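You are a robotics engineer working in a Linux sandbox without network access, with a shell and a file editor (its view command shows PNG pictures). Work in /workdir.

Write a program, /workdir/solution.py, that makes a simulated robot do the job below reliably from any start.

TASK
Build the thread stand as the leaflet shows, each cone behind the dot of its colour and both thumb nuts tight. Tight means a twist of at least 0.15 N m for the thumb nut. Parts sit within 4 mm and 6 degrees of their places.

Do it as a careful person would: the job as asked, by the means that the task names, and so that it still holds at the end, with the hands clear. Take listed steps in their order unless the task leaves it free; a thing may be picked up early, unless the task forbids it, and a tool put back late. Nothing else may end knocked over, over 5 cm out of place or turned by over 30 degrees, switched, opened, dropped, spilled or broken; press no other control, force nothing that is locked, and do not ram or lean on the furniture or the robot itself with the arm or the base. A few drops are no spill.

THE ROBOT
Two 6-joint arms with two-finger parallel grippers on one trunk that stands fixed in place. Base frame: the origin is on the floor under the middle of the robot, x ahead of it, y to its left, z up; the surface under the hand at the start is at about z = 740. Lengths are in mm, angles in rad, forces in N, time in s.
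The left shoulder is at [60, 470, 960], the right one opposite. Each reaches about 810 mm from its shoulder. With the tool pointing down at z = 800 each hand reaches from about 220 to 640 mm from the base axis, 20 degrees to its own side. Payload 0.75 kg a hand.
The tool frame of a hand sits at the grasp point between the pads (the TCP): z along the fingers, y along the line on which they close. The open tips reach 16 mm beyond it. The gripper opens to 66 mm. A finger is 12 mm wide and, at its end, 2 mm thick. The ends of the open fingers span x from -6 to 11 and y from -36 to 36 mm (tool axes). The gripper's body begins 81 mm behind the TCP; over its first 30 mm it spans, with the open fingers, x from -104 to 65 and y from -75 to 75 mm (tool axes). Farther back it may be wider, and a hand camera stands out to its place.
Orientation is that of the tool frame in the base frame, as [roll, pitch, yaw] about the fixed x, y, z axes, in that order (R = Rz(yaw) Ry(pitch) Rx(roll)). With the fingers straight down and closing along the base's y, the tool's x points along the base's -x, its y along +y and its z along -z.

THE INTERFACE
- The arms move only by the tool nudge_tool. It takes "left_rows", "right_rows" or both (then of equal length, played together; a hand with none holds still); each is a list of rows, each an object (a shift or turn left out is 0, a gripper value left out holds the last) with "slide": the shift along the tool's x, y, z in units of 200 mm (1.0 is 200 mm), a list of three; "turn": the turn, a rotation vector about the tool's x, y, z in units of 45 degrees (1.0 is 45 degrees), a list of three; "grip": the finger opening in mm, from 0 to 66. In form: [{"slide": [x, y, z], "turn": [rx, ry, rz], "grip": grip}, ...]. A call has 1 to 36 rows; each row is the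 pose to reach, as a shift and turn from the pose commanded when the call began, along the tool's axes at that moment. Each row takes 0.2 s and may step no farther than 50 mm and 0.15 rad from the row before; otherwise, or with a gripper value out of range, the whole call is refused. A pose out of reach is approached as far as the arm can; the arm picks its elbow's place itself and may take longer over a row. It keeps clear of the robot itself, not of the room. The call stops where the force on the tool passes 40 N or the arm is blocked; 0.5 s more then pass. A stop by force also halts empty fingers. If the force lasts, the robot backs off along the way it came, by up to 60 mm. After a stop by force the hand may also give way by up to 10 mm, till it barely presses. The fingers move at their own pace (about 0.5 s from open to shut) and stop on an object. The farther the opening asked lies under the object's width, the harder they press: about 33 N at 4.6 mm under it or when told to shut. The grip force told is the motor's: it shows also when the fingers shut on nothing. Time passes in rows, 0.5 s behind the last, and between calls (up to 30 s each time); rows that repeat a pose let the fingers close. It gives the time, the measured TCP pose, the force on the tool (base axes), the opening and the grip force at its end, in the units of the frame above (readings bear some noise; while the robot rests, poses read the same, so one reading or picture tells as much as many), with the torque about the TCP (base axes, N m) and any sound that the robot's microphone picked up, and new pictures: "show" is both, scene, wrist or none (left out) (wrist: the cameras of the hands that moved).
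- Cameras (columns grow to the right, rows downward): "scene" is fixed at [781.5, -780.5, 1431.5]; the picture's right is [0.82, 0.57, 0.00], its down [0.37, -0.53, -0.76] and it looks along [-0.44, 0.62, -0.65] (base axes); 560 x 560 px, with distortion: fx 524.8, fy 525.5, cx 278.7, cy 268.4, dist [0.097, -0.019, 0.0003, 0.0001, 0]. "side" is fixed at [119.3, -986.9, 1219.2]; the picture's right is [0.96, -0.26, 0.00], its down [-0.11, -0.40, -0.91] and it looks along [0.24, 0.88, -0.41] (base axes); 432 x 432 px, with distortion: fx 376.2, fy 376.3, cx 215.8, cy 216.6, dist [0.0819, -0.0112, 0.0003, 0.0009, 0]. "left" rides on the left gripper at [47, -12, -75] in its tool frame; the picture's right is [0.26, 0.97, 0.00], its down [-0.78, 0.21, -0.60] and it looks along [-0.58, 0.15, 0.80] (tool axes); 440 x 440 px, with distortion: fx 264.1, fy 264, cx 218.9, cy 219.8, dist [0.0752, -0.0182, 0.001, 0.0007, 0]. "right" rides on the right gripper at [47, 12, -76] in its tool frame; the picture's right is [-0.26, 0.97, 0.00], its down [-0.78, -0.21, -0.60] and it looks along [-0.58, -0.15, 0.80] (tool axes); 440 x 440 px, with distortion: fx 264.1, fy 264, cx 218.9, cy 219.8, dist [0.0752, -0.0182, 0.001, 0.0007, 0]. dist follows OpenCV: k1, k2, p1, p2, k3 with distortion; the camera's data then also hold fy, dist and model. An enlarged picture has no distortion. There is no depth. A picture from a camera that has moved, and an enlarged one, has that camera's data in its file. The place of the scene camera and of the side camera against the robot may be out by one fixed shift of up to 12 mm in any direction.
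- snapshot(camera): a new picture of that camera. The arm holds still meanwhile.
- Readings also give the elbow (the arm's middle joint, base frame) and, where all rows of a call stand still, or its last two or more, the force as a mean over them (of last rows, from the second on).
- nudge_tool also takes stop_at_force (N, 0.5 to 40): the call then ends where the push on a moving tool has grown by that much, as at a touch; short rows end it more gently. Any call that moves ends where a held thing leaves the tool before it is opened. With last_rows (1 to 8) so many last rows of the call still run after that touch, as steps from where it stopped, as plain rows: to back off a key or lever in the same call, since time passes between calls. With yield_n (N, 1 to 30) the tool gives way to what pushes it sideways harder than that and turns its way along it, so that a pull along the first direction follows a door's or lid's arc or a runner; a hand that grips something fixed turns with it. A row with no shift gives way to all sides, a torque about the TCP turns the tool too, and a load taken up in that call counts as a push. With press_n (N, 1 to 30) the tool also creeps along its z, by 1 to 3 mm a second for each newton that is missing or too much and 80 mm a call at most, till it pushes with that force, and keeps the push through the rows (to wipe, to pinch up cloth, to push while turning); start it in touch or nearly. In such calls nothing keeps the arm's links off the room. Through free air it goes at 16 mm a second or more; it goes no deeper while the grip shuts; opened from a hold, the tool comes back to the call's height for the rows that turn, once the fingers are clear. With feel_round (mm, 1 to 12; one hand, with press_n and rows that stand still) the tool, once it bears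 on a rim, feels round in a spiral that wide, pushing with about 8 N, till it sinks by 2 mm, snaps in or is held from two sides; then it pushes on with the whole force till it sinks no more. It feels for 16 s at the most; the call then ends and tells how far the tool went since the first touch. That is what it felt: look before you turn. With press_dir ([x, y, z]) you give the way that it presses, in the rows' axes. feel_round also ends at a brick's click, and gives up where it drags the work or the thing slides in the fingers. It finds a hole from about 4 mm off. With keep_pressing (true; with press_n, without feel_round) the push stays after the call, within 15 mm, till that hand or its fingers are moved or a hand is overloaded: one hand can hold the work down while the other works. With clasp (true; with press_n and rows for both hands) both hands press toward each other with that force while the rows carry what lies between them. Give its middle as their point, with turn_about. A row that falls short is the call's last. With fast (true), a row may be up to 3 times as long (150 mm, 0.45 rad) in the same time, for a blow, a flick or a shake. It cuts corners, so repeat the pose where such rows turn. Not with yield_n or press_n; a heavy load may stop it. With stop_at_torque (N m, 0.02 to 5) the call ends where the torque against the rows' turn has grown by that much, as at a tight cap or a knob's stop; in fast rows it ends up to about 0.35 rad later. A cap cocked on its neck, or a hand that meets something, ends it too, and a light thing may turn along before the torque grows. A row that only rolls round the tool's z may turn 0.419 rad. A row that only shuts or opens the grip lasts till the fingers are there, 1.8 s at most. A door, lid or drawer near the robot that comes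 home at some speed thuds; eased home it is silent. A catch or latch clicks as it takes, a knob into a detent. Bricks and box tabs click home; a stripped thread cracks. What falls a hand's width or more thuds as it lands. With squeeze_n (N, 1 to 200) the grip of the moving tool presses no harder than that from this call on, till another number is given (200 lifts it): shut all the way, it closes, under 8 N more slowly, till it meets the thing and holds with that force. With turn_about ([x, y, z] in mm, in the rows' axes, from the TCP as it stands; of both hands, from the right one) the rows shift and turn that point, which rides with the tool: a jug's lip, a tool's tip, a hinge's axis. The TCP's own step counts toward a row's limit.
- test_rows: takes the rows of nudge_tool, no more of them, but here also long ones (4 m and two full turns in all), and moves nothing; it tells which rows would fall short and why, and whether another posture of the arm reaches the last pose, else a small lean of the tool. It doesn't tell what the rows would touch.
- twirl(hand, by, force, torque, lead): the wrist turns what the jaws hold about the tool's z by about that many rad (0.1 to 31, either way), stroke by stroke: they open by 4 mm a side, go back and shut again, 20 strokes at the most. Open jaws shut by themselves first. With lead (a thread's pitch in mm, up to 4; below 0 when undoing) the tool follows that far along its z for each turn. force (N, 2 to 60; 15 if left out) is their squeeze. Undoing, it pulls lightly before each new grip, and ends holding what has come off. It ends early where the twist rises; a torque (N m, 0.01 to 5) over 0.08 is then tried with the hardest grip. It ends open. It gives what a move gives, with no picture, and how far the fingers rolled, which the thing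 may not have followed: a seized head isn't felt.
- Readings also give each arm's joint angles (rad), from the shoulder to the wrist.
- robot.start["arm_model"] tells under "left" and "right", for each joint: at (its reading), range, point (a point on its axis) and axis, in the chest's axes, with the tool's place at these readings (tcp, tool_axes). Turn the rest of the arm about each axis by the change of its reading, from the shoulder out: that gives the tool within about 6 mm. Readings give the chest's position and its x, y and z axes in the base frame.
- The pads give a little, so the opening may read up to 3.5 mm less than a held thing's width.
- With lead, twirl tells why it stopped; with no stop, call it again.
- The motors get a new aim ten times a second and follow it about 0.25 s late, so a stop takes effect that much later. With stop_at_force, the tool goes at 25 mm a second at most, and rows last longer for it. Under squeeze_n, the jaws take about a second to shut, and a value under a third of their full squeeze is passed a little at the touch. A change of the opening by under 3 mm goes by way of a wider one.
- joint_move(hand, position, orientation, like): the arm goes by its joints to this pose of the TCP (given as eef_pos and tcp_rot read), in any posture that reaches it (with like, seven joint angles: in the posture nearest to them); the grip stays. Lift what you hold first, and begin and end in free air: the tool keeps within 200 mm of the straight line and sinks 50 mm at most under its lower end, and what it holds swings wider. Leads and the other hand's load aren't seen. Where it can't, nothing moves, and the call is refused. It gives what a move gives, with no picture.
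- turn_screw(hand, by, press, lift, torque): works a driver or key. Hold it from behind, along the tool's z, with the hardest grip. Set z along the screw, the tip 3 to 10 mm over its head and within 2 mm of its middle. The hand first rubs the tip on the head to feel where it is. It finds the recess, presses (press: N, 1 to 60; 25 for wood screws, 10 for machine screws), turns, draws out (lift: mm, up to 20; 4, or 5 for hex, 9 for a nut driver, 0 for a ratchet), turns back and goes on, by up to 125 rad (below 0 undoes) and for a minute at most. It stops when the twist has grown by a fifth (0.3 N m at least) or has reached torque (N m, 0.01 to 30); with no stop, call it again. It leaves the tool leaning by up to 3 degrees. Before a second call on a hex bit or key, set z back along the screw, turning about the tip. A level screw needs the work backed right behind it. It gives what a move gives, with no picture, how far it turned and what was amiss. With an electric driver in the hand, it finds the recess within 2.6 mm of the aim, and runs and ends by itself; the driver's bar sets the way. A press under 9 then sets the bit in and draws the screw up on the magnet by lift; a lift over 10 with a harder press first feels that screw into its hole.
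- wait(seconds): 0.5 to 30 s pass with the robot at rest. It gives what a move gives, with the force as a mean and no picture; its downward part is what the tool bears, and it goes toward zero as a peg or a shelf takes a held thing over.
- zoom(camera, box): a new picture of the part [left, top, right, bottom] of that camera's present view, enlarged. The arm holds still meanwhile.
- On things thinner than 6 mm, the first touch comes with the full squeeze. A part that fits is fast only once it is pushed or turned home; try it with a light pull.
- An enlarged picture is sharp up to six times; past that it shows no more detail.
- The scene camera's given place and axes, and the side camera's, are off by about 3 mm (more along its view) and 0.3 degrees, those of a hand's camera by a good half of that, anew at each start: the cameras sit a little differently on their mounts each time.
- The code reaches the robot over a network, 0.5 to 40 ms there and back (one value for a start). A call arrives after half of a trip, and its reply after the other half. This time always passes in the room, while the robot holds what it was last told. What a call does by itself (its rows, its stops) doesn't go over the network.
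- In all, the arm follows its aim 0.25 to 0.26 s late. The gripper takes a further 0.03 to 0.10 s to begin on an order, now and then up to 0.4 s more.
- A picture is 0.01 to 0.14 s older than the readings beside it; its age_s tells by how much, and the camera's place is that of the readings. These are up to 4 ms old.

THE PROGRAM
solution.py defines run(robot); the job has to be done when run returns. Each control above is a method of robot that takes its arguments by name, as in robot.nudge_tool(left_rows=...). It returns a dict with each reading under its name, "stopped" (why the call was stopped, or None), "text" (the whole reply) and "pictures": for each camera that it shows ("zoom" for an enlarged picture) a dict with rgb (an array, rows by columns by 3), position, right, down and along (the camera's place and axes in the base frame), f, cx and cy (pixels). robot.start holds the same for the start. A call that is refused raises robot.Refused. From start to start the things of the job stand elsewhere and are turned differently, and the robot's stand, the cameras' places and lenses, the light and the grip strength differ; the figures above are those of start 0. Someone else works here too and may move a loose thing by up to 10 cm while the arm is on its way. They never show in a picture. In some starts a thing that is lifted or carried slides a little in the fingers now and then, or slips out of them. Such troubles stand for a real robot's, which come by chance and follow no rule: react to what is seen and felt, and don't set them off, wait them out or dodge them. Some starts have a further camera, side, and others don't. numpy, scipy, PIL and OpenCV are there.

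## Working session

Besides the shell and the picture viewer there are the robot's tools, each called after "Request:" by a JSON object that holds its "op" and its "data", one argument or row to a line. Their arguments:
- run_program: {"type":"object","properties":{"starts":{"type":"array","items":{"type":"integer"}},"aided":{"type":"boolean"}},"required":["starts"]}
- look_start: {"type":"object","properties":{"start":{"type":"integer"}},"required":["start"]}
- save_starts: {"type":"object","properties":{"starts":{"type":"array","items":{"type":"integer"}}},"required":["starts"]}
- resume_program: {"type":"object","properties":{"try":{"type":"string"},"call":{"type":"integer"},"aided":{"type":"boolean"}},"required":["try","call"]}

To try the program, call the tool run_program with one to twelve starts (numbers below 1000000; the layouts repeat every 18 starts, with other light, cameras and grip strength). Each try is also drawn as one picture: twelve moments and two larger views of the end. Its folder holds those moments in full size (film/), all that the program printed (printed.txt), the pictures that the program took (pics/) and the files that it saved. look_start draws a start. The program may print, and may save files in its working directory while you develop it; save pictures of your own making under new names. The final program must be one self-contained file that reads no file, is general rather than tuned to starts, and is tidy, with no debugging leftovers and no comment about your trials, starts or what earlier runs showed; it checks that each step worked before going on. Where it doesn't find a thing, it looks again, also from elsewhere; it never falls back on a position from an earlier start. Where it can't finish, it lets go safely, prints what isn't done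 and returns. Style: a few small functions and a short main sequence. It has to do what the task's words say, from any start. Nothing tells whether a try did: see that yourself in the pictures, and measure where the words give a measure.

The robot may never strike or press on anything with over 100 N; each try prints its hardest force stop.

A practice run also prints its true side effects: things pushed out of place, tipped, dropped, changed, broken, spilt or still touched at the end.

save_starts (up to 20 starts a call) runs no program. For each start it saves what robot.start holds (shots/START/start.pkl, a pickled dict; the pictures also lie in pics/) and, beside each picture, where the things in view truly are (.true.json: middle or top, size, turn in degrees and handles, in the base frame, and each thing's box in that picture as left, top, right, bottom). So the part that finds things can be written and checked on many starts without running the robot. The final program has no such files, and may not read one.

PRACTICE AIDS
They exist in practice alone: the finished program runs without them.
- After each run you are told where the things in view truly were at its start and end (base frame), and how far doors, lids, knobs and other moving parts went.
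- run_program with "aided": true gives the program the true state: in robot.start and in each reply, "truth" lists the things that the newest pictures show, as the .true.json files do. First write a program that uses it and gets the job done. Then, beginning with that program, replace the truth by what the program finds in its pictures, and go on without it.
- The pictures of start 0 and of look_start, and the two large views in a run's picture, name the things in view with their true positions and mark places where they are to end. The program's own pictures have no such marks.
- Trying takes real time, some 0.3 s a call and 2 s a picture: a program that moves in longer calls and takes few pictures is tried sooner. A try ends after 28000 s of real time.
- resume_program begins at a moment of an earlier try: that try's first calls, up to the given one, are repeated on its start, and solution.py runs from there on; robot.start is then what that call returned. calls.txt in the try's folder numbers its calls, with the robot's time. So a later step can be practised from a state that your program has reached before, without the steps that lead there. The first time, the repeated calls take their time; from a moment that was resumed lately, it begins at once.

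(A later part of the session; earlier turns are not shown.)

Request:
{"op": "run_program", "data": {
  "starts": [228,229,230,231,232,233,234,235,236,237,238,244]
}}

```text
start 228: the program ran to its end; ended at 1015 s after 912 calls; force stops 0; side effects: none; picture: runs/037_start228/film.png
truly, at the start (base frame, mm): thread stand base middle [431.0, 76.0, 790.0], turned -90.0 degrees; cone dish middle [363.0, -462.0, 749.0], turned -111.0 degrees; cone holder middle [294.0, 352.0, 766.0], turned -92.0 degrees; yellow overlock cone middle [537.0, 431.0, 802.0], turned -150.0 degrees; cone dish middle [302.0, -213.0, 755.0], turned -90.0 degrees; cone holder middle [297.0, 462.0, 766.0], turned -92.0 degrees; green overlock cone middle [534.0, 344.0, 802.0], turned -92.0 degrees; cone dish middle [321.0, -333.0, 755.0], turned -164.0 degrees; cone holder middle [366.0, 350.0, 766.0], turned -92.0 degrees; red overlock cone middle [449.0, 457.0, 802.0], turned -92.0 degrees; cone dish middle [423.0, -315.0, 755.0], turned -61.0 degrees; cone holder middle [369.0, 459.0, 766.0], turned -92.0 degrees; blue overlock cone middle [446.0, 347.0, 802.0], turned -92.0 degrees; thread guide bar middle [263.0, 82.0, 764.0], turned -97.0 degrees; square post middle [528.0, -218.0, 856.0], turned -90.0 degrees; square post middle [528.0, -318.0, 856.0], turned -90.0 degrees
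truly, at the end (base frame, mm): thread stand base middle [431.0, 76.0, 790.0], turned -90.0 degrees; cone dish middle [441.0, -34.0, 765.0], turned -69.0 degrees; cone holder middle [441.0, 39.0, 794.0], turned -127.0 degrees; yellow overlock cone middle [443.0, 184.0, 815.0], turned 177.0 degrees; cone dish middle [442.0, 185.0, 765.0], turned -48.0 degrees; cone holder middle [442.0, 185.0, 794.0], turned -111.0 degrees; green overlock cone middle [442.0, 111.0, 815.0], turned -120.0 degrees; cone dish middle [442.0, 39.0, 765.0], turned 56.0 degrees; cone holder middle [441.0, -34.0, 794.0], turned 127.0 degrees; red overlock cone middle [441.0, 39.0, 815.0], turned -138.0 degrees; cone dish middle [442.0, 111.0, 765.0], turned -21.0 degrees; cone holder middle [442.0, 112.0, 794.0], turned -113.0 degrees; blue overlock cone middle [443.0, -34.0, 815.0], turned -133.0 degrees; thread guide bar middle [442.0, 77.0, 961.0], turned -90.0 degrees; square post middle [442.0, 236.0, 866.0], turned -3.0 degrees; square post middle [440.0, -84.0, 867.0], turned -3.0 degrees
A thumb nut bears a twist of 0.24 N m.
A thumb nut bears a twist of 0.27 N m.
The thread stand is built.

start 229: the program ran to its end; ended at 950 s after 866 calls; force stops 0; side effects: none; picture: runs/037_start229/film.png
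truly, at the start (base frame, mm): thread stand base middle [388.0, 68.0, 790.0], turned -91.0 degrees; cone dish middle [331.0, -442.0, 749.0], turned -140.0 degrees; cone holder middle [238.0, 333.0, 766.0], turned -90.0 degrees; yellow overlock cone middle [478.0, 443.0, 802.0], turned -90.0 degrees; cone dish middle [252.0, -213.0, 755.0], turned -90.0 degrees; cone holder middle [308.0, 329.0, 766.0], turned -171.0 degrees; green overlock cone middle [486.0, 350.0, 802.0], turned 1.0 degrees; cone dish middle [317.0, -306.0, 755.0], turned -70.0 degrees; cone holder middle [570.0, 450.0, 760.0], turned 105.0 degrees; red overlock cone middle [387.0, 470.0, 802.0], turned 134.0 degrees; cone dish middle [645.0, -197.0, 749.0], turned 118.0 degrees; cone holder middle [318.0, 592.0, 760.0], turned 6.0 degrees; blue overlock cone middle [390.0, 333.0, 802.0], turned -90.0 degrees; thread guide bar middle [282.0, 53.0, 764.0], turned -91.0 degrees; square post middle [478.0, -218.0, 856.0], turned -90.0 degrees; square post middle [478.0, -318.0, 856.0], turned -90.0 degrees
truly, at the end (base frame, mm): thread stand base middle [388.0, 68.0, 790.0], turned -91.0 degrees; cone dish middle [397.0, -42.0, 765.0], turned -95.0 degrees; yellow overlock cone middle [402.0, 177.0, 815.0], turned -133.0 degrees; cone dish middle [401.0, 177.0, 765.0], turned 155.0 degrees; cone holder middle [396.0, -42.0, 794.0], turned 126.0 degrees; green overlock cone middle [399.0, 104.0, 815.0], turned -30.0 degrees; cone dish middle [398.0, 31.0, 765.0], turned -56.0 degrees; cone holder middle [399.0, 104.0, 794.0], turned 67.0 degrees; red overlock cone middle [398.0, 31.0, 815.0], turned 78.0 degrees; cone dish middle [399.0, 104.0, 765.0], turned 155.0 degrees; cone holder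 middle [401.0, 177.0, 794.0], turned -8.0 degrees; blue overlock cone middle [396.0, -41.0, 815.0], turned 103.0 degrees; thread guide bar middle [398.0, 68.0, 960.0], turned -91.0 degrees; square post middle [401.0, 228.0, 866.0], turned -2.0 degrees; square post middle [396.0, -92.0, 866.0], turned -4.0 degrees; bobbin middle [351.0, 68.0, 761.0], turned -135.0 degrees
A thumb nut bears a twist of 0.28 N m.
A thumb nut bears a twist of 0.27 N m.
The thread stand is built.

start 230: the program ran to its end; ended at 1068 s after 1007 calls; force stops 0; side effects: none; picture: runs/037_start230/film.png
truly, at the start (base frame, mm): thread stand base middle [409.0, 10.0, 790.0], turned -90.0 degrees; cone dish middle [252.0, -373.0, 755.0], turned -90.0 degrees; cone holder middle [312.0, 185.0, 760.0], turned 179.0 degrees; yellow overlock cone middle [286.0, 531.0, 802.0], turned -7.0 degrees; cone dish middle [252.0, -263.0, 755.0], turned -90.0 degrees; cone holder middle [256.0, 292.0, 766.0], turned -7.0 degrees; green overlock cone middle [395.0, 517.0, 802.0], turned -7.0 degrees; cone dish middle [357.0, -323.0, 755.0], turned -178.0 degrees; cone holder middle [374.0, 350.0, 766.0], turned -7.0 degrees; red overlock cone middle [259.0, 450.0, 802.0], turned 158.0 degrees; cone dish middle [684.0, -297.0, 749.0], turned 45.0 degrees; cone holder middle [337.0, 499.0, 766.0], turned 12.0 degrees; blue overlock cone middle [384.0, 429.0, 802.0], turned -7.0 degrees; thread guide bar middle [237.0, 29.0, 764.0], turned -89.0 degrees; square post middle [478.0, -268.0, 856.0], turned -90.0 degrees; square post middle [478.0, -368.0, 856.0], turned -90.0 degrees
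truly, at the end (base frame, mm): thread stand base middle [409.0, 10.0, 790.0], turned -90.0 degrees; cone dish middle [420.0, -99.0, 765.0], turned -76.0 degrees; cone holder middle [420.0, -100.0, 794.0], turned -10.0 degrees; yellow overlock cone middle [421.0, 119.0, 815.0], turned -71.0 degrees; cone dish middle [421.0, 119.0, 765.0], turned 44.0 degrees; cone holder middle [420.0, -26.0, 794.0], turned 23.0 degrees; green overlock cone middle [420.0, 46.0, 815.0], turned -64.0 degrees; cone dish middle [419.0, 47.0, 765.0], turned 15.0 degrees; cone holder middle [419.0, 47.0, 794.0], turned -96.0 degrees; red overlock cone middle [421.0, -26.0, 815.0], turned 93.0 degrees; cone dish middle [420.0, -27.0, 765.0], turned -75.0 degrees; cone holder middle [421.0, 119.0, 794.0], turned -23.0 degrees; blue overlock cone middle [421.0, -101.0, 815.0], turned 104.0 degrees; thread guide bar middle [419.0, 10.0, 960.0], turned -90.0 degrees; square post middle [420.0, 170.0, 866.0], turned -3.0 degrees; square post middle [420.0, -150.0, 866.0], turned -93.0 degrees
Trying again, as the bobbin is not where it was.
A thumb nut bears a twist of 0.23 N m.
A thumb nut bears a twist of 0.23 N m.
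The thread stand is built.

start 231: the program ran to its end; ended at 935 s after 856 calls; force stops 0; side effects: none; picture: runs/037_start231/film.png
truly, at the start (base frame, mm): thread stand base middle [408.0, 108.0, 790.0], turned 84.0 degrees; cone dish middle [423.0, -426.0, 749.0], turned 15.0 degrees; cone holder middle [240.0, 379.0, 766.0], turned -90.0 degrees; yellow overlock cone middle [480.0, 487.0, 802.0], turned -90.0 degrees; cone dish middle [308.0, -260.0, 755.0], turned 95.0 degrees; cone holder middle [240.0, 489.0, 766.0], turned -90.0 degrees; green overlock cone middle [478.0, 396.0, 802.0], turned 132.0 degrees; cone dish middle [627.0, -207.0, 749.0], turned -72.0 degrees; cone holder middle [312.0, 378.0, 766.0], turned -90.0 degrees; red overlock cone middle [392.0, 488.0, 802.0], turned -90.0 degrees; cone dish middle [353.0, -142.0, 755.0], turned 21.0 degrees; cone holder middle [312.0, 488.0, 766.0], turned -90.0 degrees; blue overlock cone middle [392.0, 378.0, 802.0], turned -90.0 degrees; thread guide bar middle [235.0, 109.0, 764.0], turned -97.0 degrees; square post middle [478.0, -168.0, 856.0], turned -90.0 degrees; square post middle [478.0, -268.0, 856.0], turned -90.0 degrees
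truly, at the end (base frame, mm): thread stand base middle [408.0, 108.0, 790.0], turned 84.0 degrees; cone dish middle [386.0, 0.0, 765.0], turned 67.0 degrees; cone holder middle [394.0, 73.0, 794.0], turned -118.0 degrees; yellow overlock cone middle [388.0, -1.0, 815.0], turned -140.0 degrees; cone dish middle [401.0, 145.0, 765.0], turned 135.0 degrees; cone holder middle [408.0, 218.0, 794.0], turned -133.0 degrees; green overlock cone middle [393.0, 72.0, 815.0], turned 96.0 degrees; cone dish middle [393.0, 72.0, 765.0], turned -80.0 degrees; cone holder middle [386.0, 0.0, 794.0], turned -111.0 degrees; red overlock cone middle [401.0, 146.0, 815.0], turned -143.0 degrees; cone dish middle [407.0, 218.0, 765.0], turned -105.0 degrees; cone holder middle [401.0, 145.0, 794.0], turned -147.0 degrees; blue overlock cone middle [409.0, 217.0, 815.0], turned -110.0 degrees; thread guide bar middle [397.0, 109.0, 960.0], turned -96.0 degrees; square post middle [413.0, 268.0, 866.0], turned -9.0 degrees; square post middle [381.0, -49.0, 866.0], turned -8.0 degrees
A thumb nut bears a twist of 0.25 N m.
A thumb nut bears a twist of 0.23 N m.
The thread stand is built.

start 232: the program ran to its end; ended at 927 s after 835 calls; force stops 0; side effects: none; picture: runs/037_start232/film.png
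truly, at the start (base frame, mm): thread stand base middle [411.0, 8.0, 790.0], turned -93.0 degrees; cone dish middle [398.0, -529.0, 749.0], turned 167.0 degrees; cone holder middle [318.0, 337.0, 766.0], turned 63.0 degrees; yellow overlock cone middle [478.0, 368.0, 802.0], turned 87.0 degrees; cone dish middle [252.0, -263.0, 755.0], turned -90.0 degrees; cone holder middle [263.0, 528.0, 760.0], turned 103.0 degrees; green overlock cone middle [489.0, 271.0, 802.0], turned -89.0 degrees; cone dish middle [349.0, -373.0, 755.0], turned -90.0 degrees; cone holder middle [390.0, 492.0, 760.0], turned 145.0 degrees; red overlock cone middle [400.0, 380.0, 802.0], turned -89.0 degrees; cone dish middle [349.0, -263.0, 755.0], turned -90.0 degrees; cone holder middle [586.0, 392.0, 760.0], turned -172.0 degrees; blue overlock cone middle [401.0, 270.0, 802.0], turned -89.0 degrees; thread guide bar middle [235.0, 10.0, 764.0], turned -84.0 degrees; square post middle [478.0, -268.0, 856.0], turned -90.0 degrees; square post middle [478.0, -368.0, 856.0], turned -90.0 degrees
truly, at the end (base frame, mm): thread stand base middle [411.0, 8.0, 790.0], turned -93.0 degrees; cone dish middle [417.0, -102.0, 765.0], turned -143.0 degrees; cone holder middle [416.0, -102.0, 794.0], turned -74.0 degrees; yellow overlock cone middle [427.0, 117.0, 815.0], turned 57.0 degrees; cone dish middle [424.0, 44.0, 765.0], turned 117.0 degrees; cone holder middle [427.0, 118.0, 794.0], turned 64.0 degrees; green overlock cone middle [424.0, 44.0, 815.0], turned -111.0 degrees; cone dish middle [420.0, -29.0, 765.0], turned -49.0 degrees; cone holder middle [424.0, 44.0, 794.0], turned 93.0 degrees; red overlock cone middle [422.0, -29.0, 815.0], turned 95.0 degrees; cone dish middle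 [428.0, 117.0, 765.0], turned -41.0 degrees; cone holder middle [420.0, -29.0, 794.0], turned 171.0 degrees; blue overlock cone middle [417.0, -102.0, 815.0], turned 37.0 degrees; thread guide bar middle [423.0, 8.0, 960.0], turned -93.0 degrees; square post middle [430.0, 168.0, 866.0], turned -6.0 degrees; square post middle [413.0, -152.0, 866.0], turned -96.0 degrees
A thumb nut bears a twist of 0.23 N m.
A thumb nut bears a twist of 0.23 N m.
The thread stand is built.

start 233: the program ran to its end; ended at 1138 s after 1134 calls; force stops 0; side effects: none; picture: runs/037_start233/film.png
truly, at the start (base frame, mm): thread stand base middle [447.0, 116.0, 790.0], turned -106.0 degrees; cone dish middle [302.0, -273.0, 755.0], turned -90.0 degrees; cone holder middle [288.0, 383.0, 766.0], turned -90.0 degrees; yellow overlock cone middle [528.0, 493.0, 802.0], turned -90.0 degrees; cone dish middle [302.0, -163.0, 755.0], turned -90.0 degrees; cone holder middle [348.0, 498.0, 766.0], turned 43.0 degrees; green overlock cone middle [528.0, 383.0, 802.0], turned -90.0 degrees; cone dish middle [456.0, -413.0, 749.0], turned 54.0 degrees; cone holder middle [357.0, 405.0, 766.0], turned -28.0 degrees; red overlock cone middle [427.0, 483.0, 802.0], turned -88.0 degrees; cone dish middle [684.0, -267.0, 749.0], turned 94.0 degrees; cone holder middle [447.0, 630.0, 760.0], turned 107.0 degrees; blue overlock cone middle [440.0, 383.0, 802.0], turned -90.0 degrees; thread guide bar middle [274.0, 119.0, 764.0], turned -86.0 degrees; square post middle [528.0, -168.0, 856.0], turned -90.0 degrees; square post middle [528.0, -268.0, 856.0], turned -90.0 degrees
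truly, at the end (base frame, mm): thread stand base middle [439.0, 107.0, 790.0], turned -108.0 degrees; cone dish middle [461.0, 139.0, 765.0], turned 130.0 degrees; cone holder middle [416.0, 0.0, 794.0], turned 124.0 degrees; yellow overlock cone middle [485.0, 209.0, 815.0], turned -125.0 degrees; cone dish middle [483.0, 209.0, 765.0], turned -23.0 degrees; cone holder middle [461.0, 138.0, 794.0], turned 20.0 degrees; green overlock cone middle [461.0, 139.0, 815.0], turned -106.0 degrees; cone dish middle [416.0, -1.0, 765.0], turned 107.0 degrees; cone holder middle [439.0, 69.0, 794.0], turned -86.0 degrees; red overlock cone middle [438.0, 69.0, 815.0], turned -125.0 degrees; cone dish middle [438.0, 69.0, 765.0], turned 64.0 degrees; cone holder middle [484.0, 208.0, 794.0], turned 52.0 degrees; blue overlock cone middle [417.0, -1.0, 815.0], turned -124.0 degrees; thread guide bar middle [450.0, 105.0, 960.0], turned -108.0 degrees; square post middle [499.0, 256.0, 866.0], turned -21.0 degrees; square post middle [400.0, -48.0, 866.0], turned -21.0 degrees
Trying again, as the holder is not where it was.
Trying again, as a part has slipped out of the fingers.
A thumb nut bears a twist of 0.35 N m.
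A thumb nut bears a twist of 0.31 N m.
The thread stand is built.

start 234: the program ran to its end; ended at 982 s after 900 calls; force stops 0; side effects: none; picture: runs/037_start234/film.png
truly, at the start (base frame, mm): thread stand base middle [381.0, 11.0, 790.0], turned -102.0 degrees; cone dish middle [489.0, -505.0, 749.0], turned 79.0 degrees; cone holder middle [248.0, 303.0, 766.0], turned -91.0 degrees; yellow overlock cone middle [490.0, 394.0, 802.0], turned -112.0 degrees; cone dish middle [252.0, -263.0, 755.0], turned -90.0 degrees; cone holder middle [250.0, 413.0, 766.0], turned -91.0 degrees; green overlock cone middle [487.0, 298.0, 802.0], turned -91.0 degrees; cone dish middle [353.0, -284.0, 755.0], turned 41.0 degrees; cone holder middle [316.0, 272.0, 766.0], turned 66.0 degrees; red overlock cone middle [402.0, 410.0, 802.0], turned -91.0 degrees; cone dish middle [595.0, -387.0, 749.0], turned -104.0 degrees; cone holder middle [321.0, 377.0, 766.0], turned 168.0 degrees; blue overlock cone middle [399.0, 300.0, 802.0], turned -91.0 degrees; thread guide bar middle [215.0, 14.0, 764.0], turned -92.0 degrees; square post middle [478.0, -268.0, 856.0], turned -90.0 degrees; square post middle [478.0, -368.0, 856.0], turned -90.0 degrees
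truly, at the end (base frame, mm): thread stand base middle [381.0, 11.0, 790.0], turned -102.0 degrees; cone dish middle [369.0, -98.0, 765.0], turned 128.0 degrees; cone holder middle [385.0, -27.0, 794.0], turned 130.0 degrees; yellow overlock cone middle [414.0, 115.0, 815.0], turned -153.0 degrees; cone dish middle [400.0, 44.0, 765.0], turned 139.0 degrees; cone holder middle [414.0, 116.0, 794.0], turned -110.0 degrees; green overlock cone middle [399.0, 44.0, 815.0], turned -130.0 degrees; cone dish middle [415.0, 115.0, 765.0], turned 90.0 degrees; cone holder middle [369.0, -98.0, 794.0], turned -126.0 degrees; red overlock cone middle [385.0, -28.0, 815.0], turned -133.0 degrees; cone dish middle [384.0, -27.0, 765.0], turned -69.0 degrees; cone holder middle [399.0, 44.0, 794.0], turned 131.0 degrees; blue overlock cone middle [368.0, -98.0, 815.0], turned 22.0 degrees; thread guide bar middle [392.0, 9.0, 960.0], turned -102.0 degrees; square post middle [425.0, 165.0, 866.0], turned -14.0 degrees; square post middle [359.0, -148.0, 866.0], turned -15.0 degrees
A thumb nut bears a twist of 0.24 N m.
A thumb nut bears a twist of 0.30 N m.
The thread stand is built.

start 235: the program ran to its end; ended at 1065 s after 987 calls; force stops 0; side effects: none; picture: runs/037_start235/film.png
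truly, at the start (base frame, mm): thread stand base middle [450.0, 66.0, 790.0], turned -103.0 degrees; cone dish middle [394.0, -446.0, 749.0], turned -61.0 degrees; cone holder middle [308.0, 316.0, 766.0], turned -101.0 degrees; yellow overlock cone middle [532.0, 462.0, 802.0], turned -19.0 degrees; cone dish middle [302.0, -213.0, 755.0], turned -90.0 degrees; cone holder middle [317.0, 424.0, 766.0], turned 102.0 degrees; green overlock cone middle [528.0, 333.0, 802.0], turned -90.0 degrees; cone dish middle [399.0, -323.0, 755.0], turned -90.0 degrees; cone holder middle [647.0, 412.0, 760.0], turned 136.0 degrees; red overlock cone middle [440.0, 443.0, 802.0], turned -90.0 degrees; cone dish middle [737.0, -328.0, 749.0], turned -102.0 degrees; cone holder middle [642.0, 333.0, 760.0], turned -110.0 degrees; blue overlock cone middle [440.0, 333.0, 802.0], turned -90.0 degrees; thread guide bar middle [257.0, 64.0, 764.0], turned -93.0 degrees; square post middle [528.0, -218.0, 856.0], turned -90.0 degrees; square post middle [528.0, -318.0, 856.0], turned -90.0 degrees
truly, at the end (base frame, mm): thread stand base middle [451.0, 66.0, 790.0], turned -103.0 degrees; cone dish middle [437.0, -43.0, 765.0], turned -20.0 degrees; cone holder middle [438.0, -44.0, 794.0], turned 85.0 degrees; yellow overlock cone middle [486.0, 169.0, 815.0], turned -63.0 degrees; cone dish middle [486.0, 170.0, 765.0], turned -43.0 degrees; cone holder middle [469.0, 99.0, 794.0], turned 69.0 degrees; green overlock cone middle [469.0, 99.0, 815.0], turned -111.0 degrees; cone dish middle [469.0, 98.0, 765.0], turned -40.0 degrees; cone holder middle [486.0, 171.0, 794.0], turned 116.0 degrees; red overlock cone middle [455.0, 28.0, 815.0], turned -128.0 degrees; cone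 dish middle [453.0, 27.0, 765.0], turned -21.0 degrees; cone holder middle [453.0, 27.0, 794.0], turned -156.0 degrees; blue overlock cone middle [438.0, -44.0, 815.0], turned -131.0 degrees; thread guide bar middle [462.0, 63.0, 960.0], turned -103.0 degrees; square post middle [497.0, 218.0, 866.0], turned -15.0 degrees; square post middle [426.0, -92.0, 866.0], turned -15.0 degrees
A thumb nut bears a twist of 0.25 N m.
A thumb nut bears a twist of 0.18 N m.
The thread stand is built.

start 236: the program ran to its end; ended at 1163 s after 1157 calls; force stops 0; side effects: none; picture: runs/037_start236/film.png
truly, at the start (base frame, mm): thread stand base middle [452.0, 58.0, 790.0], turned -96.0 degrees; cone dish middle [308.0, -458.0, 749.0], turned 45.0 degrees; cone holder middle [288.0, 333.0, 766.0], turned -90.0 degrees; yellow overlock cone middle [528.0, 443.0, 802.0], turned -90.0 degrees; cone dish middle [641.0, -380.0, 749.0], turned -147.0 degrees; cone holder middle [444.0, 548.0, 760.0], turned 133.0 degrees; green overlock cone middle [528.0, 333.0, 802.0], turned -90.0 degrees; cone dish middle [425.0, -317.0, 755.0], turned 111.0 degrees; cone holder middle [638.0, 348.0, 760.0], turned -1.0 degrees; red overlock cone middle [440.0, 443.0, 802.0], turned -90.0 degrees; cone dish middle [323.0, -241.0, 755.0], turned 87.0 degrees; cone holder middle [360.0, 443.0, 766.0], turned -90.0 degrees; blue overlock cone middle [440.0, 333.0, 802.0], turned -90.0 degrees; thread guide bar middle [278.0, 52.0, 764.0], turned -93.0 degrees; square post middle [528.0, -218.0, 856.0], turned -90.0 degrees; square post middle [528.0, -318.0, 856.0], turned -90.0 degrees
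truly, at the end (base frame, mm): thread stand base middle [450.0, 55.0, 790.0], turned -97.0 degrees; cone dish middle [447.0, -56.0, 765.0], turned 95.0 degrees; cone holder middle [447.0, -56.0, 794.0], turned -60.0 degrees; yellow overlock cone middle [476.0, 161.0, 815.0], turned -124.0 degrees; cone dish middle [456.0, 17.0, 765.0], turned -105.0 degrees; cone holder middle [475.0, 162.0, 794.0], turned 92.0 degrees; green overlock cone middle [465.0, 91.0, 815.0], turned -109.0 degrees; cone dish middle [465.0, 89.0, 765.0], turned 105.0 degrees; cone holder middle [456.0, 17.0, 794.0], turned -29.0 degrees; red overlock cone middle [455.0, 18.0, 815.0], turned -142.0 degrees; cone dish middle [474.0, 162.0, 765.0], turned 90.0 degrees; cone holder middle [466.0, 90.0, 794.0], turned -120.0 degrees; blue overlock cone middle [448.0, -57.0, 815.0], turned 14.0 degrees; thread guide bar middle [460.0, 54.0, 960.0], turned -97.0 degrees; square post middle [480.0, 213.0, 866.0], turned -10.0 degrees; square post middle [440.0, -105.0, 866.0], turned -10.0 degrees
Trying again, as the holder is not where it was.
Trying again, as stopped in row 5 (left hand): the held thing left the tool; the commanded pose is now the measured one.
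A thumb nut bears a twist of 0.27 N m.
A thumb nut bears a twist of 0.24 N m.
The thread stand is built.

start 237: the program ran to its end; ended at 1037 s after 994 calls; force stops 0; side effects: none; picture: runs/037_start237/film.png
truly, at the start (base frame, mm): thread stand base middle [445.0, 44.0, 790.0], turned -91.0 degrees; cone dish middle [302.0, -323.0, 755.0], turned -90.0 degrees; cone holder middle [298.0, 343.0, 766.0], turned -88.0 degrees; yellow overlock cone middle [533.0, 452.0, 802.0], turned -91.0 degrees; cone dish middle [302.0, -213.0, 755.0], turned -90.0 degrees; cone holder middle [294.0, 453.0, 766.0], turned -88.0 degrees; green overlock cone middle [538.0, 353.0, 802.0], turned -88.0 degrees; cone dish middle [399.0, -323.0, 755.0], turned -90.0 degrees; cone holder middle [373.0, 312.0, 766.0], turned 110.0 degrees; red overlock cone middle [445.0, 460.0, 802.0], turned -88.0 degrees; cone dish middle [388.0, -220.0, 755.0], turned 5.0 degrees; cone holder middle [362.0, 437.0, 766.0], turned 140.0 degrees; blue overlock cone middle [450.0, 350.0, 802.0], turned -88.0 degrees; thread guide bar middle [261.0, 71.0, 764.0], turned -96.0 degrees; square post middle [528.0, -218.0, 856.0], turned -90.0 degrees; square post middle [528.0, -318.0, 856.0], turned -90.0 degrees
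truly, at the end (base frame, mm): thread stand base middle [445.0, 44.0, 790.0], turned -91.0 degrees; cone dish middle [455.0, -66.0, 765.0], turned -71.0 degrees; cone holder middle [456.0, 7.0, 794.0], turned -54.0 degrees; yellow overlock cone middle [458.0, 153.0, 815.0], turned -143.0 degrees; cone dish middle [457.0, 153.0, 765.0], turned -54.0 degrees; cone holder middle [457.0, 154.0, 794.0], turned -129.0 degrees; green overlock cone middle [457.0, 79.0, 815.0], turned -118.0 degrees; cone dish middle [455.0, 7.0, 765.0], turned 104.0 degrees; cone holder middle [454.0, -66.0, 794.0], turned -71.0 degrees; red overlock cone middle [457.0, 6.0, 815.0], turned -132.0 degrees; cone dish middle [457.0, 80.0, 765.0], turned 35.0 degrees; cone holder middle [456.0, 80.0, 794.0], turned 110.0 degrees; blue overlock cone middle [453.0, -67.0, 815.0], turned 78.0 degrees; thread guide bar middle [456.0, 45.0, 960.0], turned -91.0 degrees; square post middle [458.0, 204.0, 866.0], turned -4.0 degrees; square post middle [454.0, -116.0, 866.0], turned -93.0 degrees
Trying again, as the dish is not where it was.
A thumb nut bears a twist of 0.30 N m.
A thumb nut bears a twist of 0.29 N m.
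The thread stand is built.

start 238: the program ran to its end; ended at 976 s after 872 calls; force stops 0; side effects: none; picture: runs/037_start238/film.png
truly, at the start (base frame, mm): thread stand base middle [438.0, 75.0, 790.0], turned -90.0 degrees; cone dish middle [302.0, -323.0, 755.0], turned -90.0 degrees; cone holder middle [498.0, 592.0, 760.0], turned 162.0 degrees; yellow overlock cone middle [528.0, 443.0, 802.0], turned -90.0 degrees; cone dish middle [302.0, -213.0, 755.0], turned -90.0 degrees; cone holder middle [394.0, 535.0, 760.0], turned 91.0 degrees; green overlock cone middle [528.0, 333.0, 802.0], turned -90.0 degrees; cone dish middle [399.0, -323.0, 755.0], turned -90.0 degrees; cone holder middle [311.0, 304.0, 766.0], turned -45.0 degrees; red overlock cone middle [440.0, 443.0, 802.0], turned -90.0 degrees; cone dish middle [624.0, -320.0, 749.0], turned -51.0 degrees; cone holder middle [652.0, 398.0, 760.0], turned -144.0 degrees; blue overlock cone middle [437.0, 304.0, 802.0], turned 167.0 degrees; thread guide bar middle [298.0, 64.0, 764.0], turned -96.0 degrees; square post middle [528.0, -218.0, 856.0], turned -90.0 degrees; square post middle [528.0, -318.0, 856.0], turned -90.0 degrees
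truly, at the end (base frame, mm): thread stand base middle [438.0, 75.0, 790.0], turned -90.0 degrees; cone dish middle [449.0, 38.0, 765.0], turned 139.0 degrees; yellow overlock cone middle [449.0, 184.0, 815.0], turned -127.0 degrees; cone dish middle [450.0, 183.0, 765.0], turned -165.0 degrees; cone holder middle [449.0, 111.0, 794.0], turned -6.0 degrees; green overlock cone middle [450.0, 111.0, 815.0], turned -118.0 degrees; cone dish middle [450.0, 111.0, 765.0], turned -131.0 degrees; cone holder middle [450.0, -35.0, 794.0], turned 98.0 degrees; red overlock cone middle [449.0, 38.0, 815.0], turned -132.0 degrees; cone dish middle [449.0, -36.0, 765.0], turned -97.0 degrees; cone holder middle [449.0, 38.0, 794.0], turned 172.0 degrees; blue overlock cone middle [451.0, -35.0, 815.0], turned 135.0 degrees; thread guide bar middle [450.0, 75.0, 960.0], turned -90.0 degrees; square post middle [449.0, 235.0, 866.0], turned -3.0 degrees; square post middle [449.0, -86.0, 866.0], turned -93.0 degrees; bobbin middle [401.0, 75.0, 761.0], turned 48.0 degrees
A thumb nut bears a twist of 0.25 N m.
A thumb nut bears a twist of 0.26 N m.
The thread stand is built.

start 244: the program ran to its end; ended at 1044 s after 961 calls; force stops 0; side effects: none; picture: runs/037_start244/film.png
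truly, at the start (base frame, mm): thread stand base middle [459.0, 110.0, 790.0], turned -90.0 degrees; cone dish middle [302.0, -273.0, 755.0], turned -90.0 degrees; cone holder middle [327.0, 356.0, 766.0], turned 142.0 degrees; yellow overlock cone middle [521.0, 486.0, 802.0], turned -89.0 degrees; cone dish middle [424.0, -412.0, 749.0], turned -39.0 degrees; cone holder middle [281.0, 483.0, 766.0], turned -89.0 degrees; green overlock cone middle [530.0, 361.0, 802.0], turned -156.0 degrees; cone dish middle [399.0, -273.0, 755.0], turned -90.0 degrees; cone holder middle [430.0, 602.0, 760.0], turned 145.0 degrees; red overlock cone middle [433.0, 485.0, 802.0], turned -89.0 degrees; cone dish middle [400.0, -139.0, 755.0], turned -74.0 degrees; cone holder middle [360.0, 448.0, 766.0], turned 41.0 degrees; blue overlock cone middle [435.0, 375.0, 802.0], turned -89.0 degrees; thread guide bar middle [278.0, 107.0, 764.0], turned -94.0 degrees; square post middle [528.0, -168.0, 856.0], turned -90.0 degrees; square post middle [528.0, -268.0, 856.0], turned -90.0 degrees
truly, at the end (base frame, mm): thread stand base middle [436.0, 90.0, 790.0], turned -97.0 degrees; cone dish middle [443.0, 51.0, 765.0], turned -128.0 degrees; cone holder middle [434.0, -20.0, 794.0], turned 120.0 degrees; yellow overlock cone middle [459.0, 197.0, 815.0], turned -122.0 degrees; cone dish middle [434.0, -20.0, 765.0], turned 1.0 degrees; cone holder middle [451.0, 124.0, 794.0], turned -134.0 degrees; green overlock cone middle [450.0, 124.0, 815.0], turned -178.0 degrees; cone dish middle [451.0, 124.0, 765.0], turned -95.0 degrees; cone holder middle [460.0, 197.0, 794.0], turned 91.0 degrees; red overlock cone middle [444.0, 51.0, 815.0], turned -140.0 degrees; cone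 dish middle [459.0, 197.0, 765.0], turned -109.0 degrees; cone holder middle [443.0, 52.0, 794.0], turned 2.0 degrees; blue overlock cone middle [433.0, -18.0, 815.0], turned 24.0 degrees; thread guide bar middle [447.0, 88.0, 960.0], turned -96.0 degrees; square post middle [465.0, 247.0, 866.0], turned -9.0 degrees; square post middle [428.0, -71.0, 866.0], turned -9.0 degrees
A thumb nut bears a twist of 0.23 N m.
A thumb nut bears a twist of 0.24 N m.
The thread stand is built.
```

View /workdir/runs/037_start235/film.png

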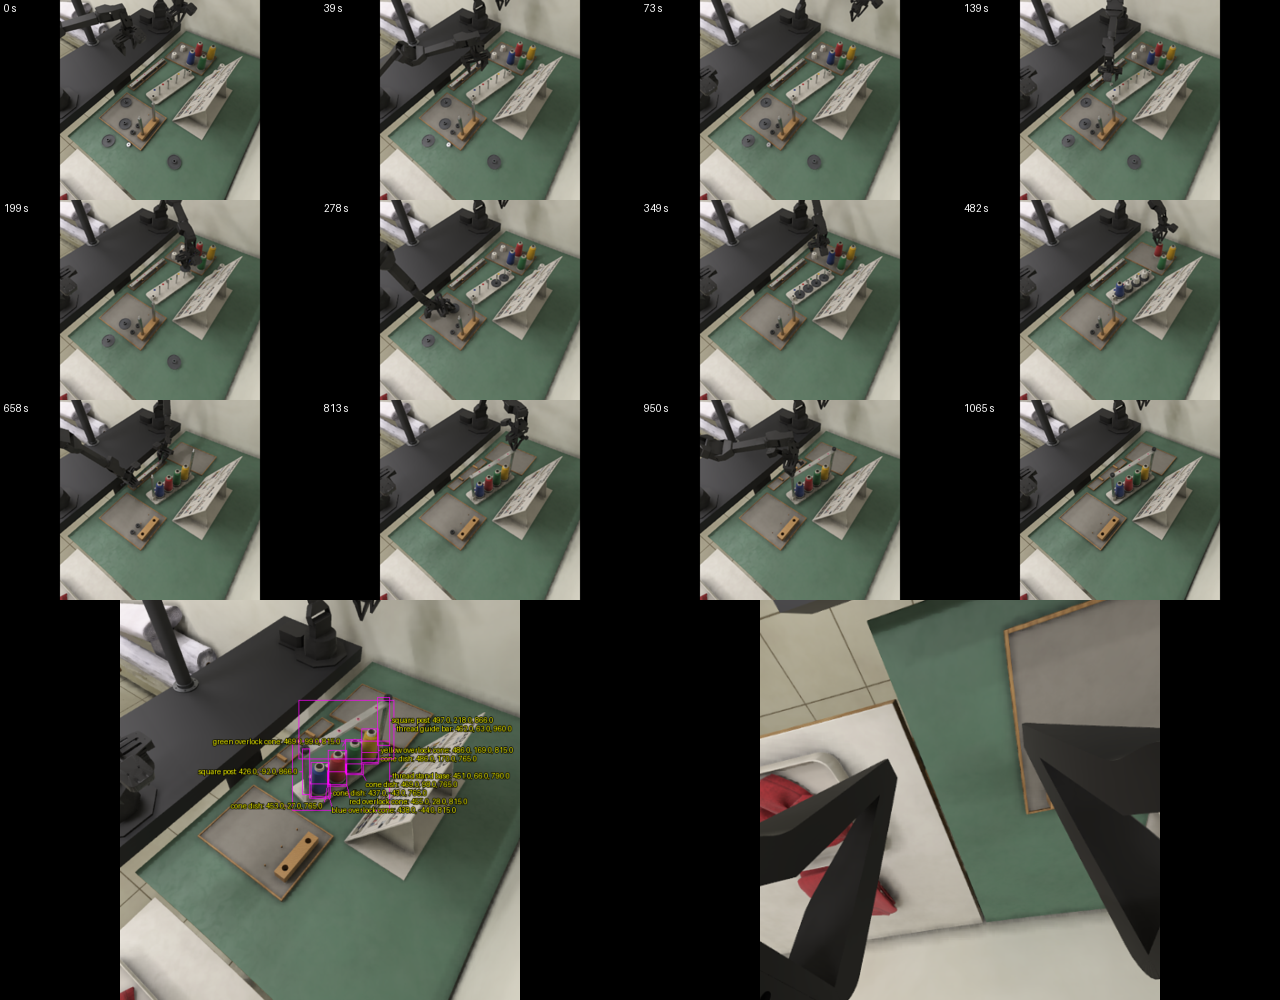

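```bash
cd /workdir; ls runs/037_start235 runs/037_start235/film; ls runs/037_start235/pics | wc -l; tail -42 runs/037_start235/calls.txt | cut -c1-220
```

```text
runs/037_start235:
calls.txt
film
film.png
pics
printed.txt
solution.py

runs/037_start235/film:
00_0s.png
01_39s.png
02_73s.png
03_139s.png
04_199s.png
05_278s.png
06_349s.png
07_482s.png
08_658s.png
09_813s.png
10_950s.png
11_1065s.png
636
946 1017.6 s nudge_tool
947 1018.7 s nudge_tool
948 1019.8 s nudge_tool
949 1020.9 s nudge_tool
950 1022.0 s nudge_tool
951 1023.1 s nudge_tool
952 1024.3 s nudge_tool
953 1025.4 s nudge_tool
954 1026.5 s nudge_tool
955 1027.6 s nudge_tool
956 1028.7 s nudge_tool
957 1029.8 s nudge_tool
958 1031.0 s nudge_tool
959 1032.1 s nudge_tool
960 1033.2 s nudge_tool
961 1034.3 s nudge_tool
962 1035.4 s nudge_tool
963 1036.5 s nudge_tool
964 1037.6 s nudge_tool
965 1038.8 s nudge_tool
966 1039.9 s nudge_tool
967 1041.0 s nudge_tool
968 1042.1 s nudge_tool
969 1043.2 s nudge_tool
970 1044.1 s nudge_tool
971 1044.1 s zoom
972 1045.3 s nudge_tool
973 1046.8 s nudge_tool
974 1047.5 s joint_move
975 1048.2 s joint_move
976 1050.0 s nudge_tool
977 1051.5 s nudge_tool
978 1052.4 s nudge_tool
979 1054.0 s nudge_tool
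980 1054.7 s joint_move
981 1055.4 s joint_move
982 1056.9 s nudge_tool
983 1058.4 s nudge_tool
984 1059.3 s nudge_tool
985 1060.8 s nudge_tool
986 1063.8 s nudge_tool
987 1064.9 s nudge_tool
```

```bash
cd /workdir && ls runs/037_start235/pics/*.png | tail -14; python3 - <<'EOF'
import glob,cv2,numpy as np
fs=sorted(glob.glob('/workdir/runs/037_start235/pics/*.png'))[-12:]
ims=[cv2.resize(cv2.imread(f),(300,300)) for f in fs]
for im,f in zip(ims,fs): cv2.putText(im,f.split('/')[-1],(4,16),0,0.5,(0,255,255),1)
cv2.imwrite('/workdir/tmp/v235.png',np.vstack([np.hstack(ims[i:i+4]) for i in (0,4,8)]))
EOF
sed -n 880,946p runs/037_start235/calls.txt | awk '{printf "%s:%s:%s ", $1,$2,substr($4,1,1)}'; echo; for r in runs/036* runs/033*; do echo $r $(grep -c proof $r/out.txt) $(grep "bears" $r/printed.txt | grep -o "0\.[0-9]*" | tr '\n' ' '); done
```

```text
runs/037_start235/pics/894_zoom.png
runs/037_start235/pics/908_zoom.png
runs/037_start235/pics/910_zoom.png
runs/037_start235/pics/911_zoom.png
runs/037_start235/pics/916_zoom.png
runs/037_start235/pics/917_zoom.png
runs/037_start235/pics/927_zoom.png
runs/037_start235/pics/935_zoom.png
runs/037_start235/pics/944_zoom.png
runs/037_start235/pics/953_zoom.png
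runs/037_start235/pics/960_zoom.png
runs/037_start235/pics/968_zoom.png
runs/037_start235/pics/977_zoom.png
runs/037_start235/pics/989_zoom.png
880:917.6:n 881:918.6:n 882:922.3:n 883:922.3:z 884:923.6:n 885:924.5:n 886:925.5:n 887:926.4:n 888:930.3:n 889:932.0:n 890:933.0:n 891:936.7:n 892:936.7:z 893:938.0:n 894:939.0:n 895:939.9:n 896:943.6:n 897:945.5:n 898:946.5:n 899:950.2:n 900:950.2:z 901:951.6:n 902:952.5:n 903:956.5:n 904:957.8:n 905:958.7:n 906:962.4:n 907:962.5:z 908:963.8:n 909:964.7:n 910:965.8:n 911:970.0:n 912:971.7:n 913:972.6:n 914:976.3:n 915:976.3:z 916:977.6:n 917:978.6:n 918:979.5:n 919:983.4:n 920:984.7:n 921:985.6:n 922:986.6:n 923:990.3:n 924:990.3:z 925:991.9:n 926:992.8:n 927:993.7:n 928:994.6:n 929:997.8:n 930:998.6:j 931:1000.3:n 932:1001.2:n 933:1002.2:n 934:1005.3:n 935:1005.3:z 936:1006.6:n 937:1007.7:n 938:1008.9:n 939:1010.0:n 940:1010.9:n 941:1012.0:n 942:1013.1:n 943:1014.2:n 944:1015.3:n 945:1016.5:n 946:1017.6:n 
runs/036_start198 14 0.24 0.23
runs/036_start208 25 0.23 0.23
runs/036_start210 8 0.31 0.28
runs/036_start211 6 0.24 0.27
runs/036_start212 6 0.25 0.28
runs/036_start213 10 0.27 0.23
runs/036_start214 7 0.23 0.23
runs/036_start215 13 0.23 0.25
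runs/036_start216 14 0.25 0.23
runs/036_start224 4 0.23 0.27
runs/036_start225 7 0.25 0.23
runs/036_start227 12 0.25 0.23
runs/033_start180 7
runs/033_start181 10
runs/033_start182 13
runs/033_start185 13
runs/033_start187 9
runs/033_start188 5
runs/033_start189 16
runs/033_start191 10
runs/033_start193 17
runs/033_start195 13
runs/033_start196 5
runs/033_start197 12
```

View /workdir/tmp/v235.png

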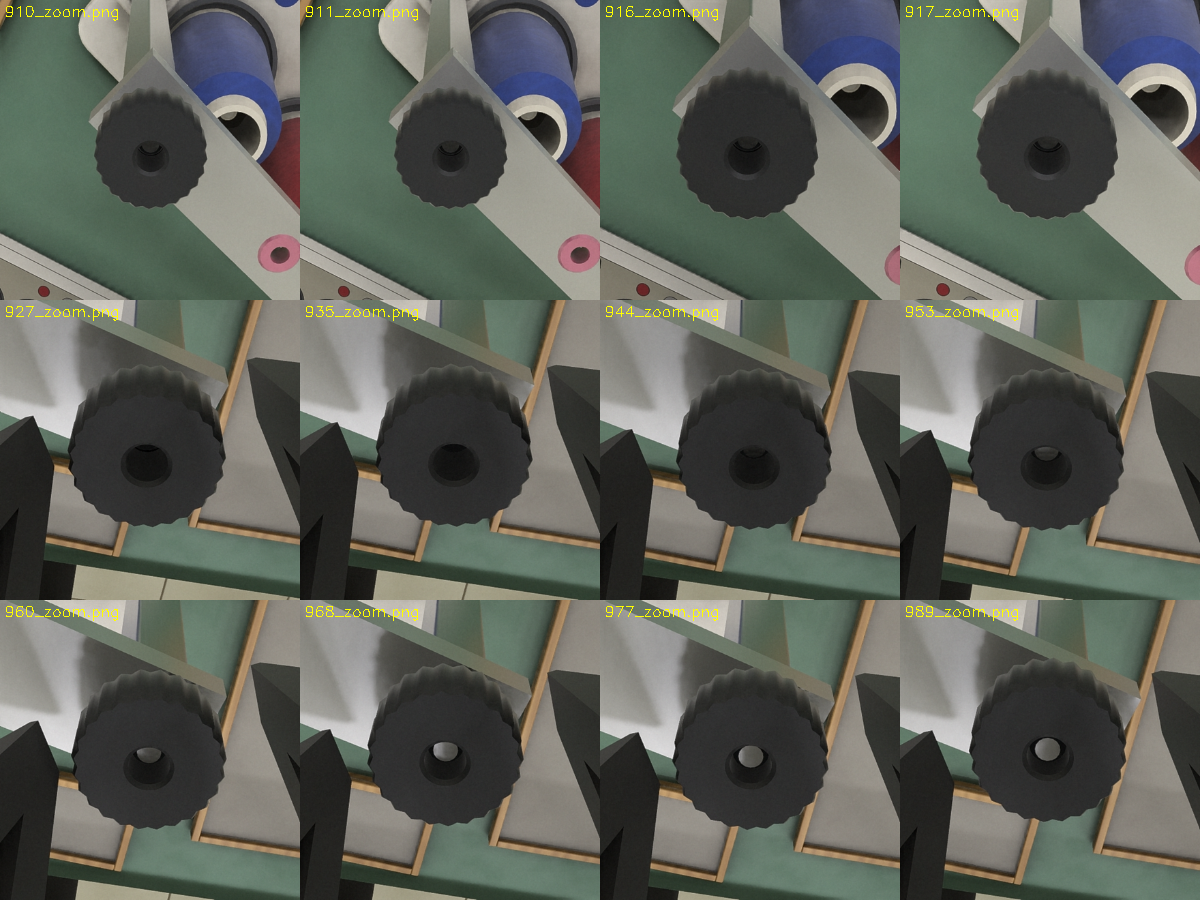

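```bash
cd /workdir && python3 - <<'EOF'
import glob,re
rows=[]
for f in sorted(glob.glob('runs/0[23][0-9]_*/out.txt')):
    cur=[];st=''
    for l in list(open(f))+['x x end']:
        w=l.split()
        if len(w)>2 and w[2]=='stroke': st=' '.join(w[3:7])
        if len(w)>6 and w[2]=='proof': cur.append([float(x) for x in w[3:7]])
        elif cur:
            rows.append((f[5:17],st,cur)); cur=[]
import collections
print(len(rows),sorted(collections.Counter(len(r[2]) for r in rows).items()))
for n,st,c in rows:
    if len(c)>=12: print(n,'|',st,'| fr %.2f'%c[0][0],'gap',c[0][3],c[-1][3],'turn %.2f'%(c[-1][2]-c[0][2]),' '.join('%d'%round(100*(x[1]-x[0])) for x in c))
EOF
```

```text
192 [(1, 4), (2, 26), (3, 31), (4, 12), (5, 13), (6, 12), (7, 10), (8, 8), (9, 6), (10, 22), (11, 13), (12, 7), (13, 3), (14, 24), (20, 1)]
026_start55/ | -0.04 1.94 23.20 28.50 | fr 0.01 gap 23.6 23.2 turn 0.31 9 8 4 7 6 9 9 8 9 6 9 18 20 17
026_start59/ | 0.06 1.74 22.40 21.30 | fr 0.04 gap 23.6 23.2 turn 0.31 0 5 5 9 10 14 15 21 13 15 15 11 19 15
026_start64/ | -0.24 2.08 23.40 23.30 | fr 0.02 gap 24.0 23.4 turn 0.25 12 11 17 14 16 7 14 16 19 21 22 28
028_start73/ | inf -2.63 23.30 24.20 | fr 0.02 gap 23.3 23.3 turn 0.25 4 8 6 10 14 12 12 15 20 13 18 28
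028_start73/ | inf 2.18 23.30 23.80 | fr 0.02 gap 24.0 23.3 turn 0.26 12 13 6 7 5 8 6 6 20 21 23 28
029_start101 | inf -2.32 23.00 25.20 | fr 0.08 gap 23.4 23.4 turn 0.31 4 8 10 11 13 15 15 18 23 20 19 17 22 21
029_start90/ | inf 1.59 23.00 32.00 | fr 0.07 gap 23.4 23.0 turn 0.31 2 5 6 5 12 11 8 11 12 7 11 19 13 17
029_start92/ | inf 2.45 23.20 23.30 | fr -0.00 gap 23.8 23.5 turn 0.32 9 22 22 22 21 20 16 23 17 18 14 14 12 6
029_start93/ | inf 2.00 21.80 21.80 | fr -0.02 gap 23.8 23.5 turn 0.32 7 23 24 18 22 22 17 24 18 13 19 14 10 16
029_start93/ | inf 2.09 23.50 22.10 | fr 0.03 gap 23.5 23.5 turn 0.25 2 5 6 10 12 10 16 21 24 23 24 30
029_start94/ | inf 1.95 22.10 32.80 | fr 0.05 gap 23.8 23.8 turn 0.32 -2 0 -2 0 0 -3 8 0 2 -1 1 8 8 6
029_start97/ | inf 1.99 23.20 23.10 | fr 0.02 gap 23.2 23.2 turn 0.28 7 13 11 14 14 15 18 20 17 18 18 21 24
030_start115 | inf 2.07 23.20 23.90 | fr -0.01 gap 23.6 23.2 turn 0.30 15 6 8 10 15 12 16 15 19 19 22 22 20 21
030_start117 | inf -2.38 24.00 28.50 | fr 0.03 gap 23.8 24.0 turn 0.30 3 -3 2 4 -3 -5 1 5 3 -2 4 13 22 27
030_start117 | inf -2.42 23.50 28.20 | fr 0.01 gap 24.0 24.1 turn 0.30 -1 -2 1 -1 -1 0 0 1 0 1 1 4 16 20
030_start117 | inf -2.42 23.50 27.90 | fr 0.03 gap 24.0 24.0 turn 0.30 -2 0 -3 1 1 -2 4 3 3 5 4 6 13 23
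030_start117 | inf -2.38 23.80 27.50 | fr -0.04 gap 23.6 23.8 turn 0.27 4 5 7 1 3 6 6 6 4 8 11 20 29
030_start121 | 0.01 2.74 23.30 33.30 | fr -0.02 gap 23.3 23.3 turn 0.33 5 5 8 5 6 2 5 10 2 4 2 2 4 4
030_start121 | inf -1.82 23.30 32.50 | fr 0.04 gap 23.8 23.8 turn 0.33 0 3 3 0 1 -3 2 4 1 9 3 3 -1 3
030_start121 | inf -1.89 23.30 32.80 | fr 0.03 gap 23.3 23.3 turn 0.32 3 0 9 9 5 7 7 11 7 5 3 1 7 -1
030_start121 | inf -1.79 23.30 33.40 | fr 0.01 gap 23.5 23.5 turn 0.32 -2 6 7 0 0 3 3 1 3 1 -2 7 -1 1
030_start121 | inf -1.87 23.30 32.80 | fr 0.01 gap 23.3 23.3 turn 0.32 4 3 9 11 6 8 11 5 6 17 13 11 6 5
030_start121 | inf -1.87 23.30 32.80 | fr -0.00 gap 23.3 23.3 turn 0.32 9 5 6 4 3 5 5 8 11 11 12 17 14 10
030_start124 | inf -2.26 23.60 23.70 | fr 0.04 gap 28.1 23.6 turn 0.27 -53 -52 -47 -46 -45 -45 -39 -38 -36 -25 -12 -11 -4 3
031_start131 | inf 2.05 23.60 22.40 | fr 0.03 gap 23.2 23.6 turn 0.30 9 8 13 14 15 13 15 19 17 12 22 19 25
031_start134 | inf 1.97 22.70 27.80 | fr 0.01 gap 23.8 23.2 turn 0.32 16 15 13 2 10 10 16 19 15 22 21 24 19 26
031_start137 | inf 1.91 23.60 33.10 | fr 0.04 gap 23.6 23.2 turn 0.30 12 6 5 16 15 16 14 18 18 20 19 20 22 24
031_start139 | inf 1.92 23.10 31.00 | fr 0.04 gap 23.4 23.4 turn 0.30 10 16 11 12 16 14 19 19 20 21 19 22 23 27
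031_start140 | inf 1.87 23.10 32.30 | fr 0.02 gap 23.8 23.8 turn 0.26 9 16 13 13 15 17 18 20 21 20 18 28
032_start142 | inf 2.47 22.80 21.10 | fr 0.00 gap 24.0 23.5 turn 0.31 10 9 7 8 14 12 13 21 21 21 23 24 23 24
032_start152 | inf 1.94 23.00 25.30 | fr -0.02 gap 23.8 23.2 turn 0.27 16 7 9 15 11 18 16 18 21 23 24 26
032_start157 | inf 2.04 22.90 32.90 | fr 0.03 gap 23.7 23.3 turn 0.30 13 20 14 17 19 12 12 11 9 15 12 12 22 24
033_start189 | inf 2.01 23.20 29.70 | fr 0.06 gap 23.4 23.2 turn 0.24 -4 4 7 11 17 17 22 18 19 18 23 25
033_start193 | inf 1.83 23.10 20.80 | fr -0.01 gap 24.1 23.4 turn 0.32 7 17 16 13 19 14 11 13 7 13 13 12 20 22
036_start208 | inf 2.12 23.00 23.70 | fr 0.00 gap 24.0 23.4 turn 0.46 13 20 17 21 18 14 20 14 13 17 15 9 5 7 11 17 16 23 21 26
```

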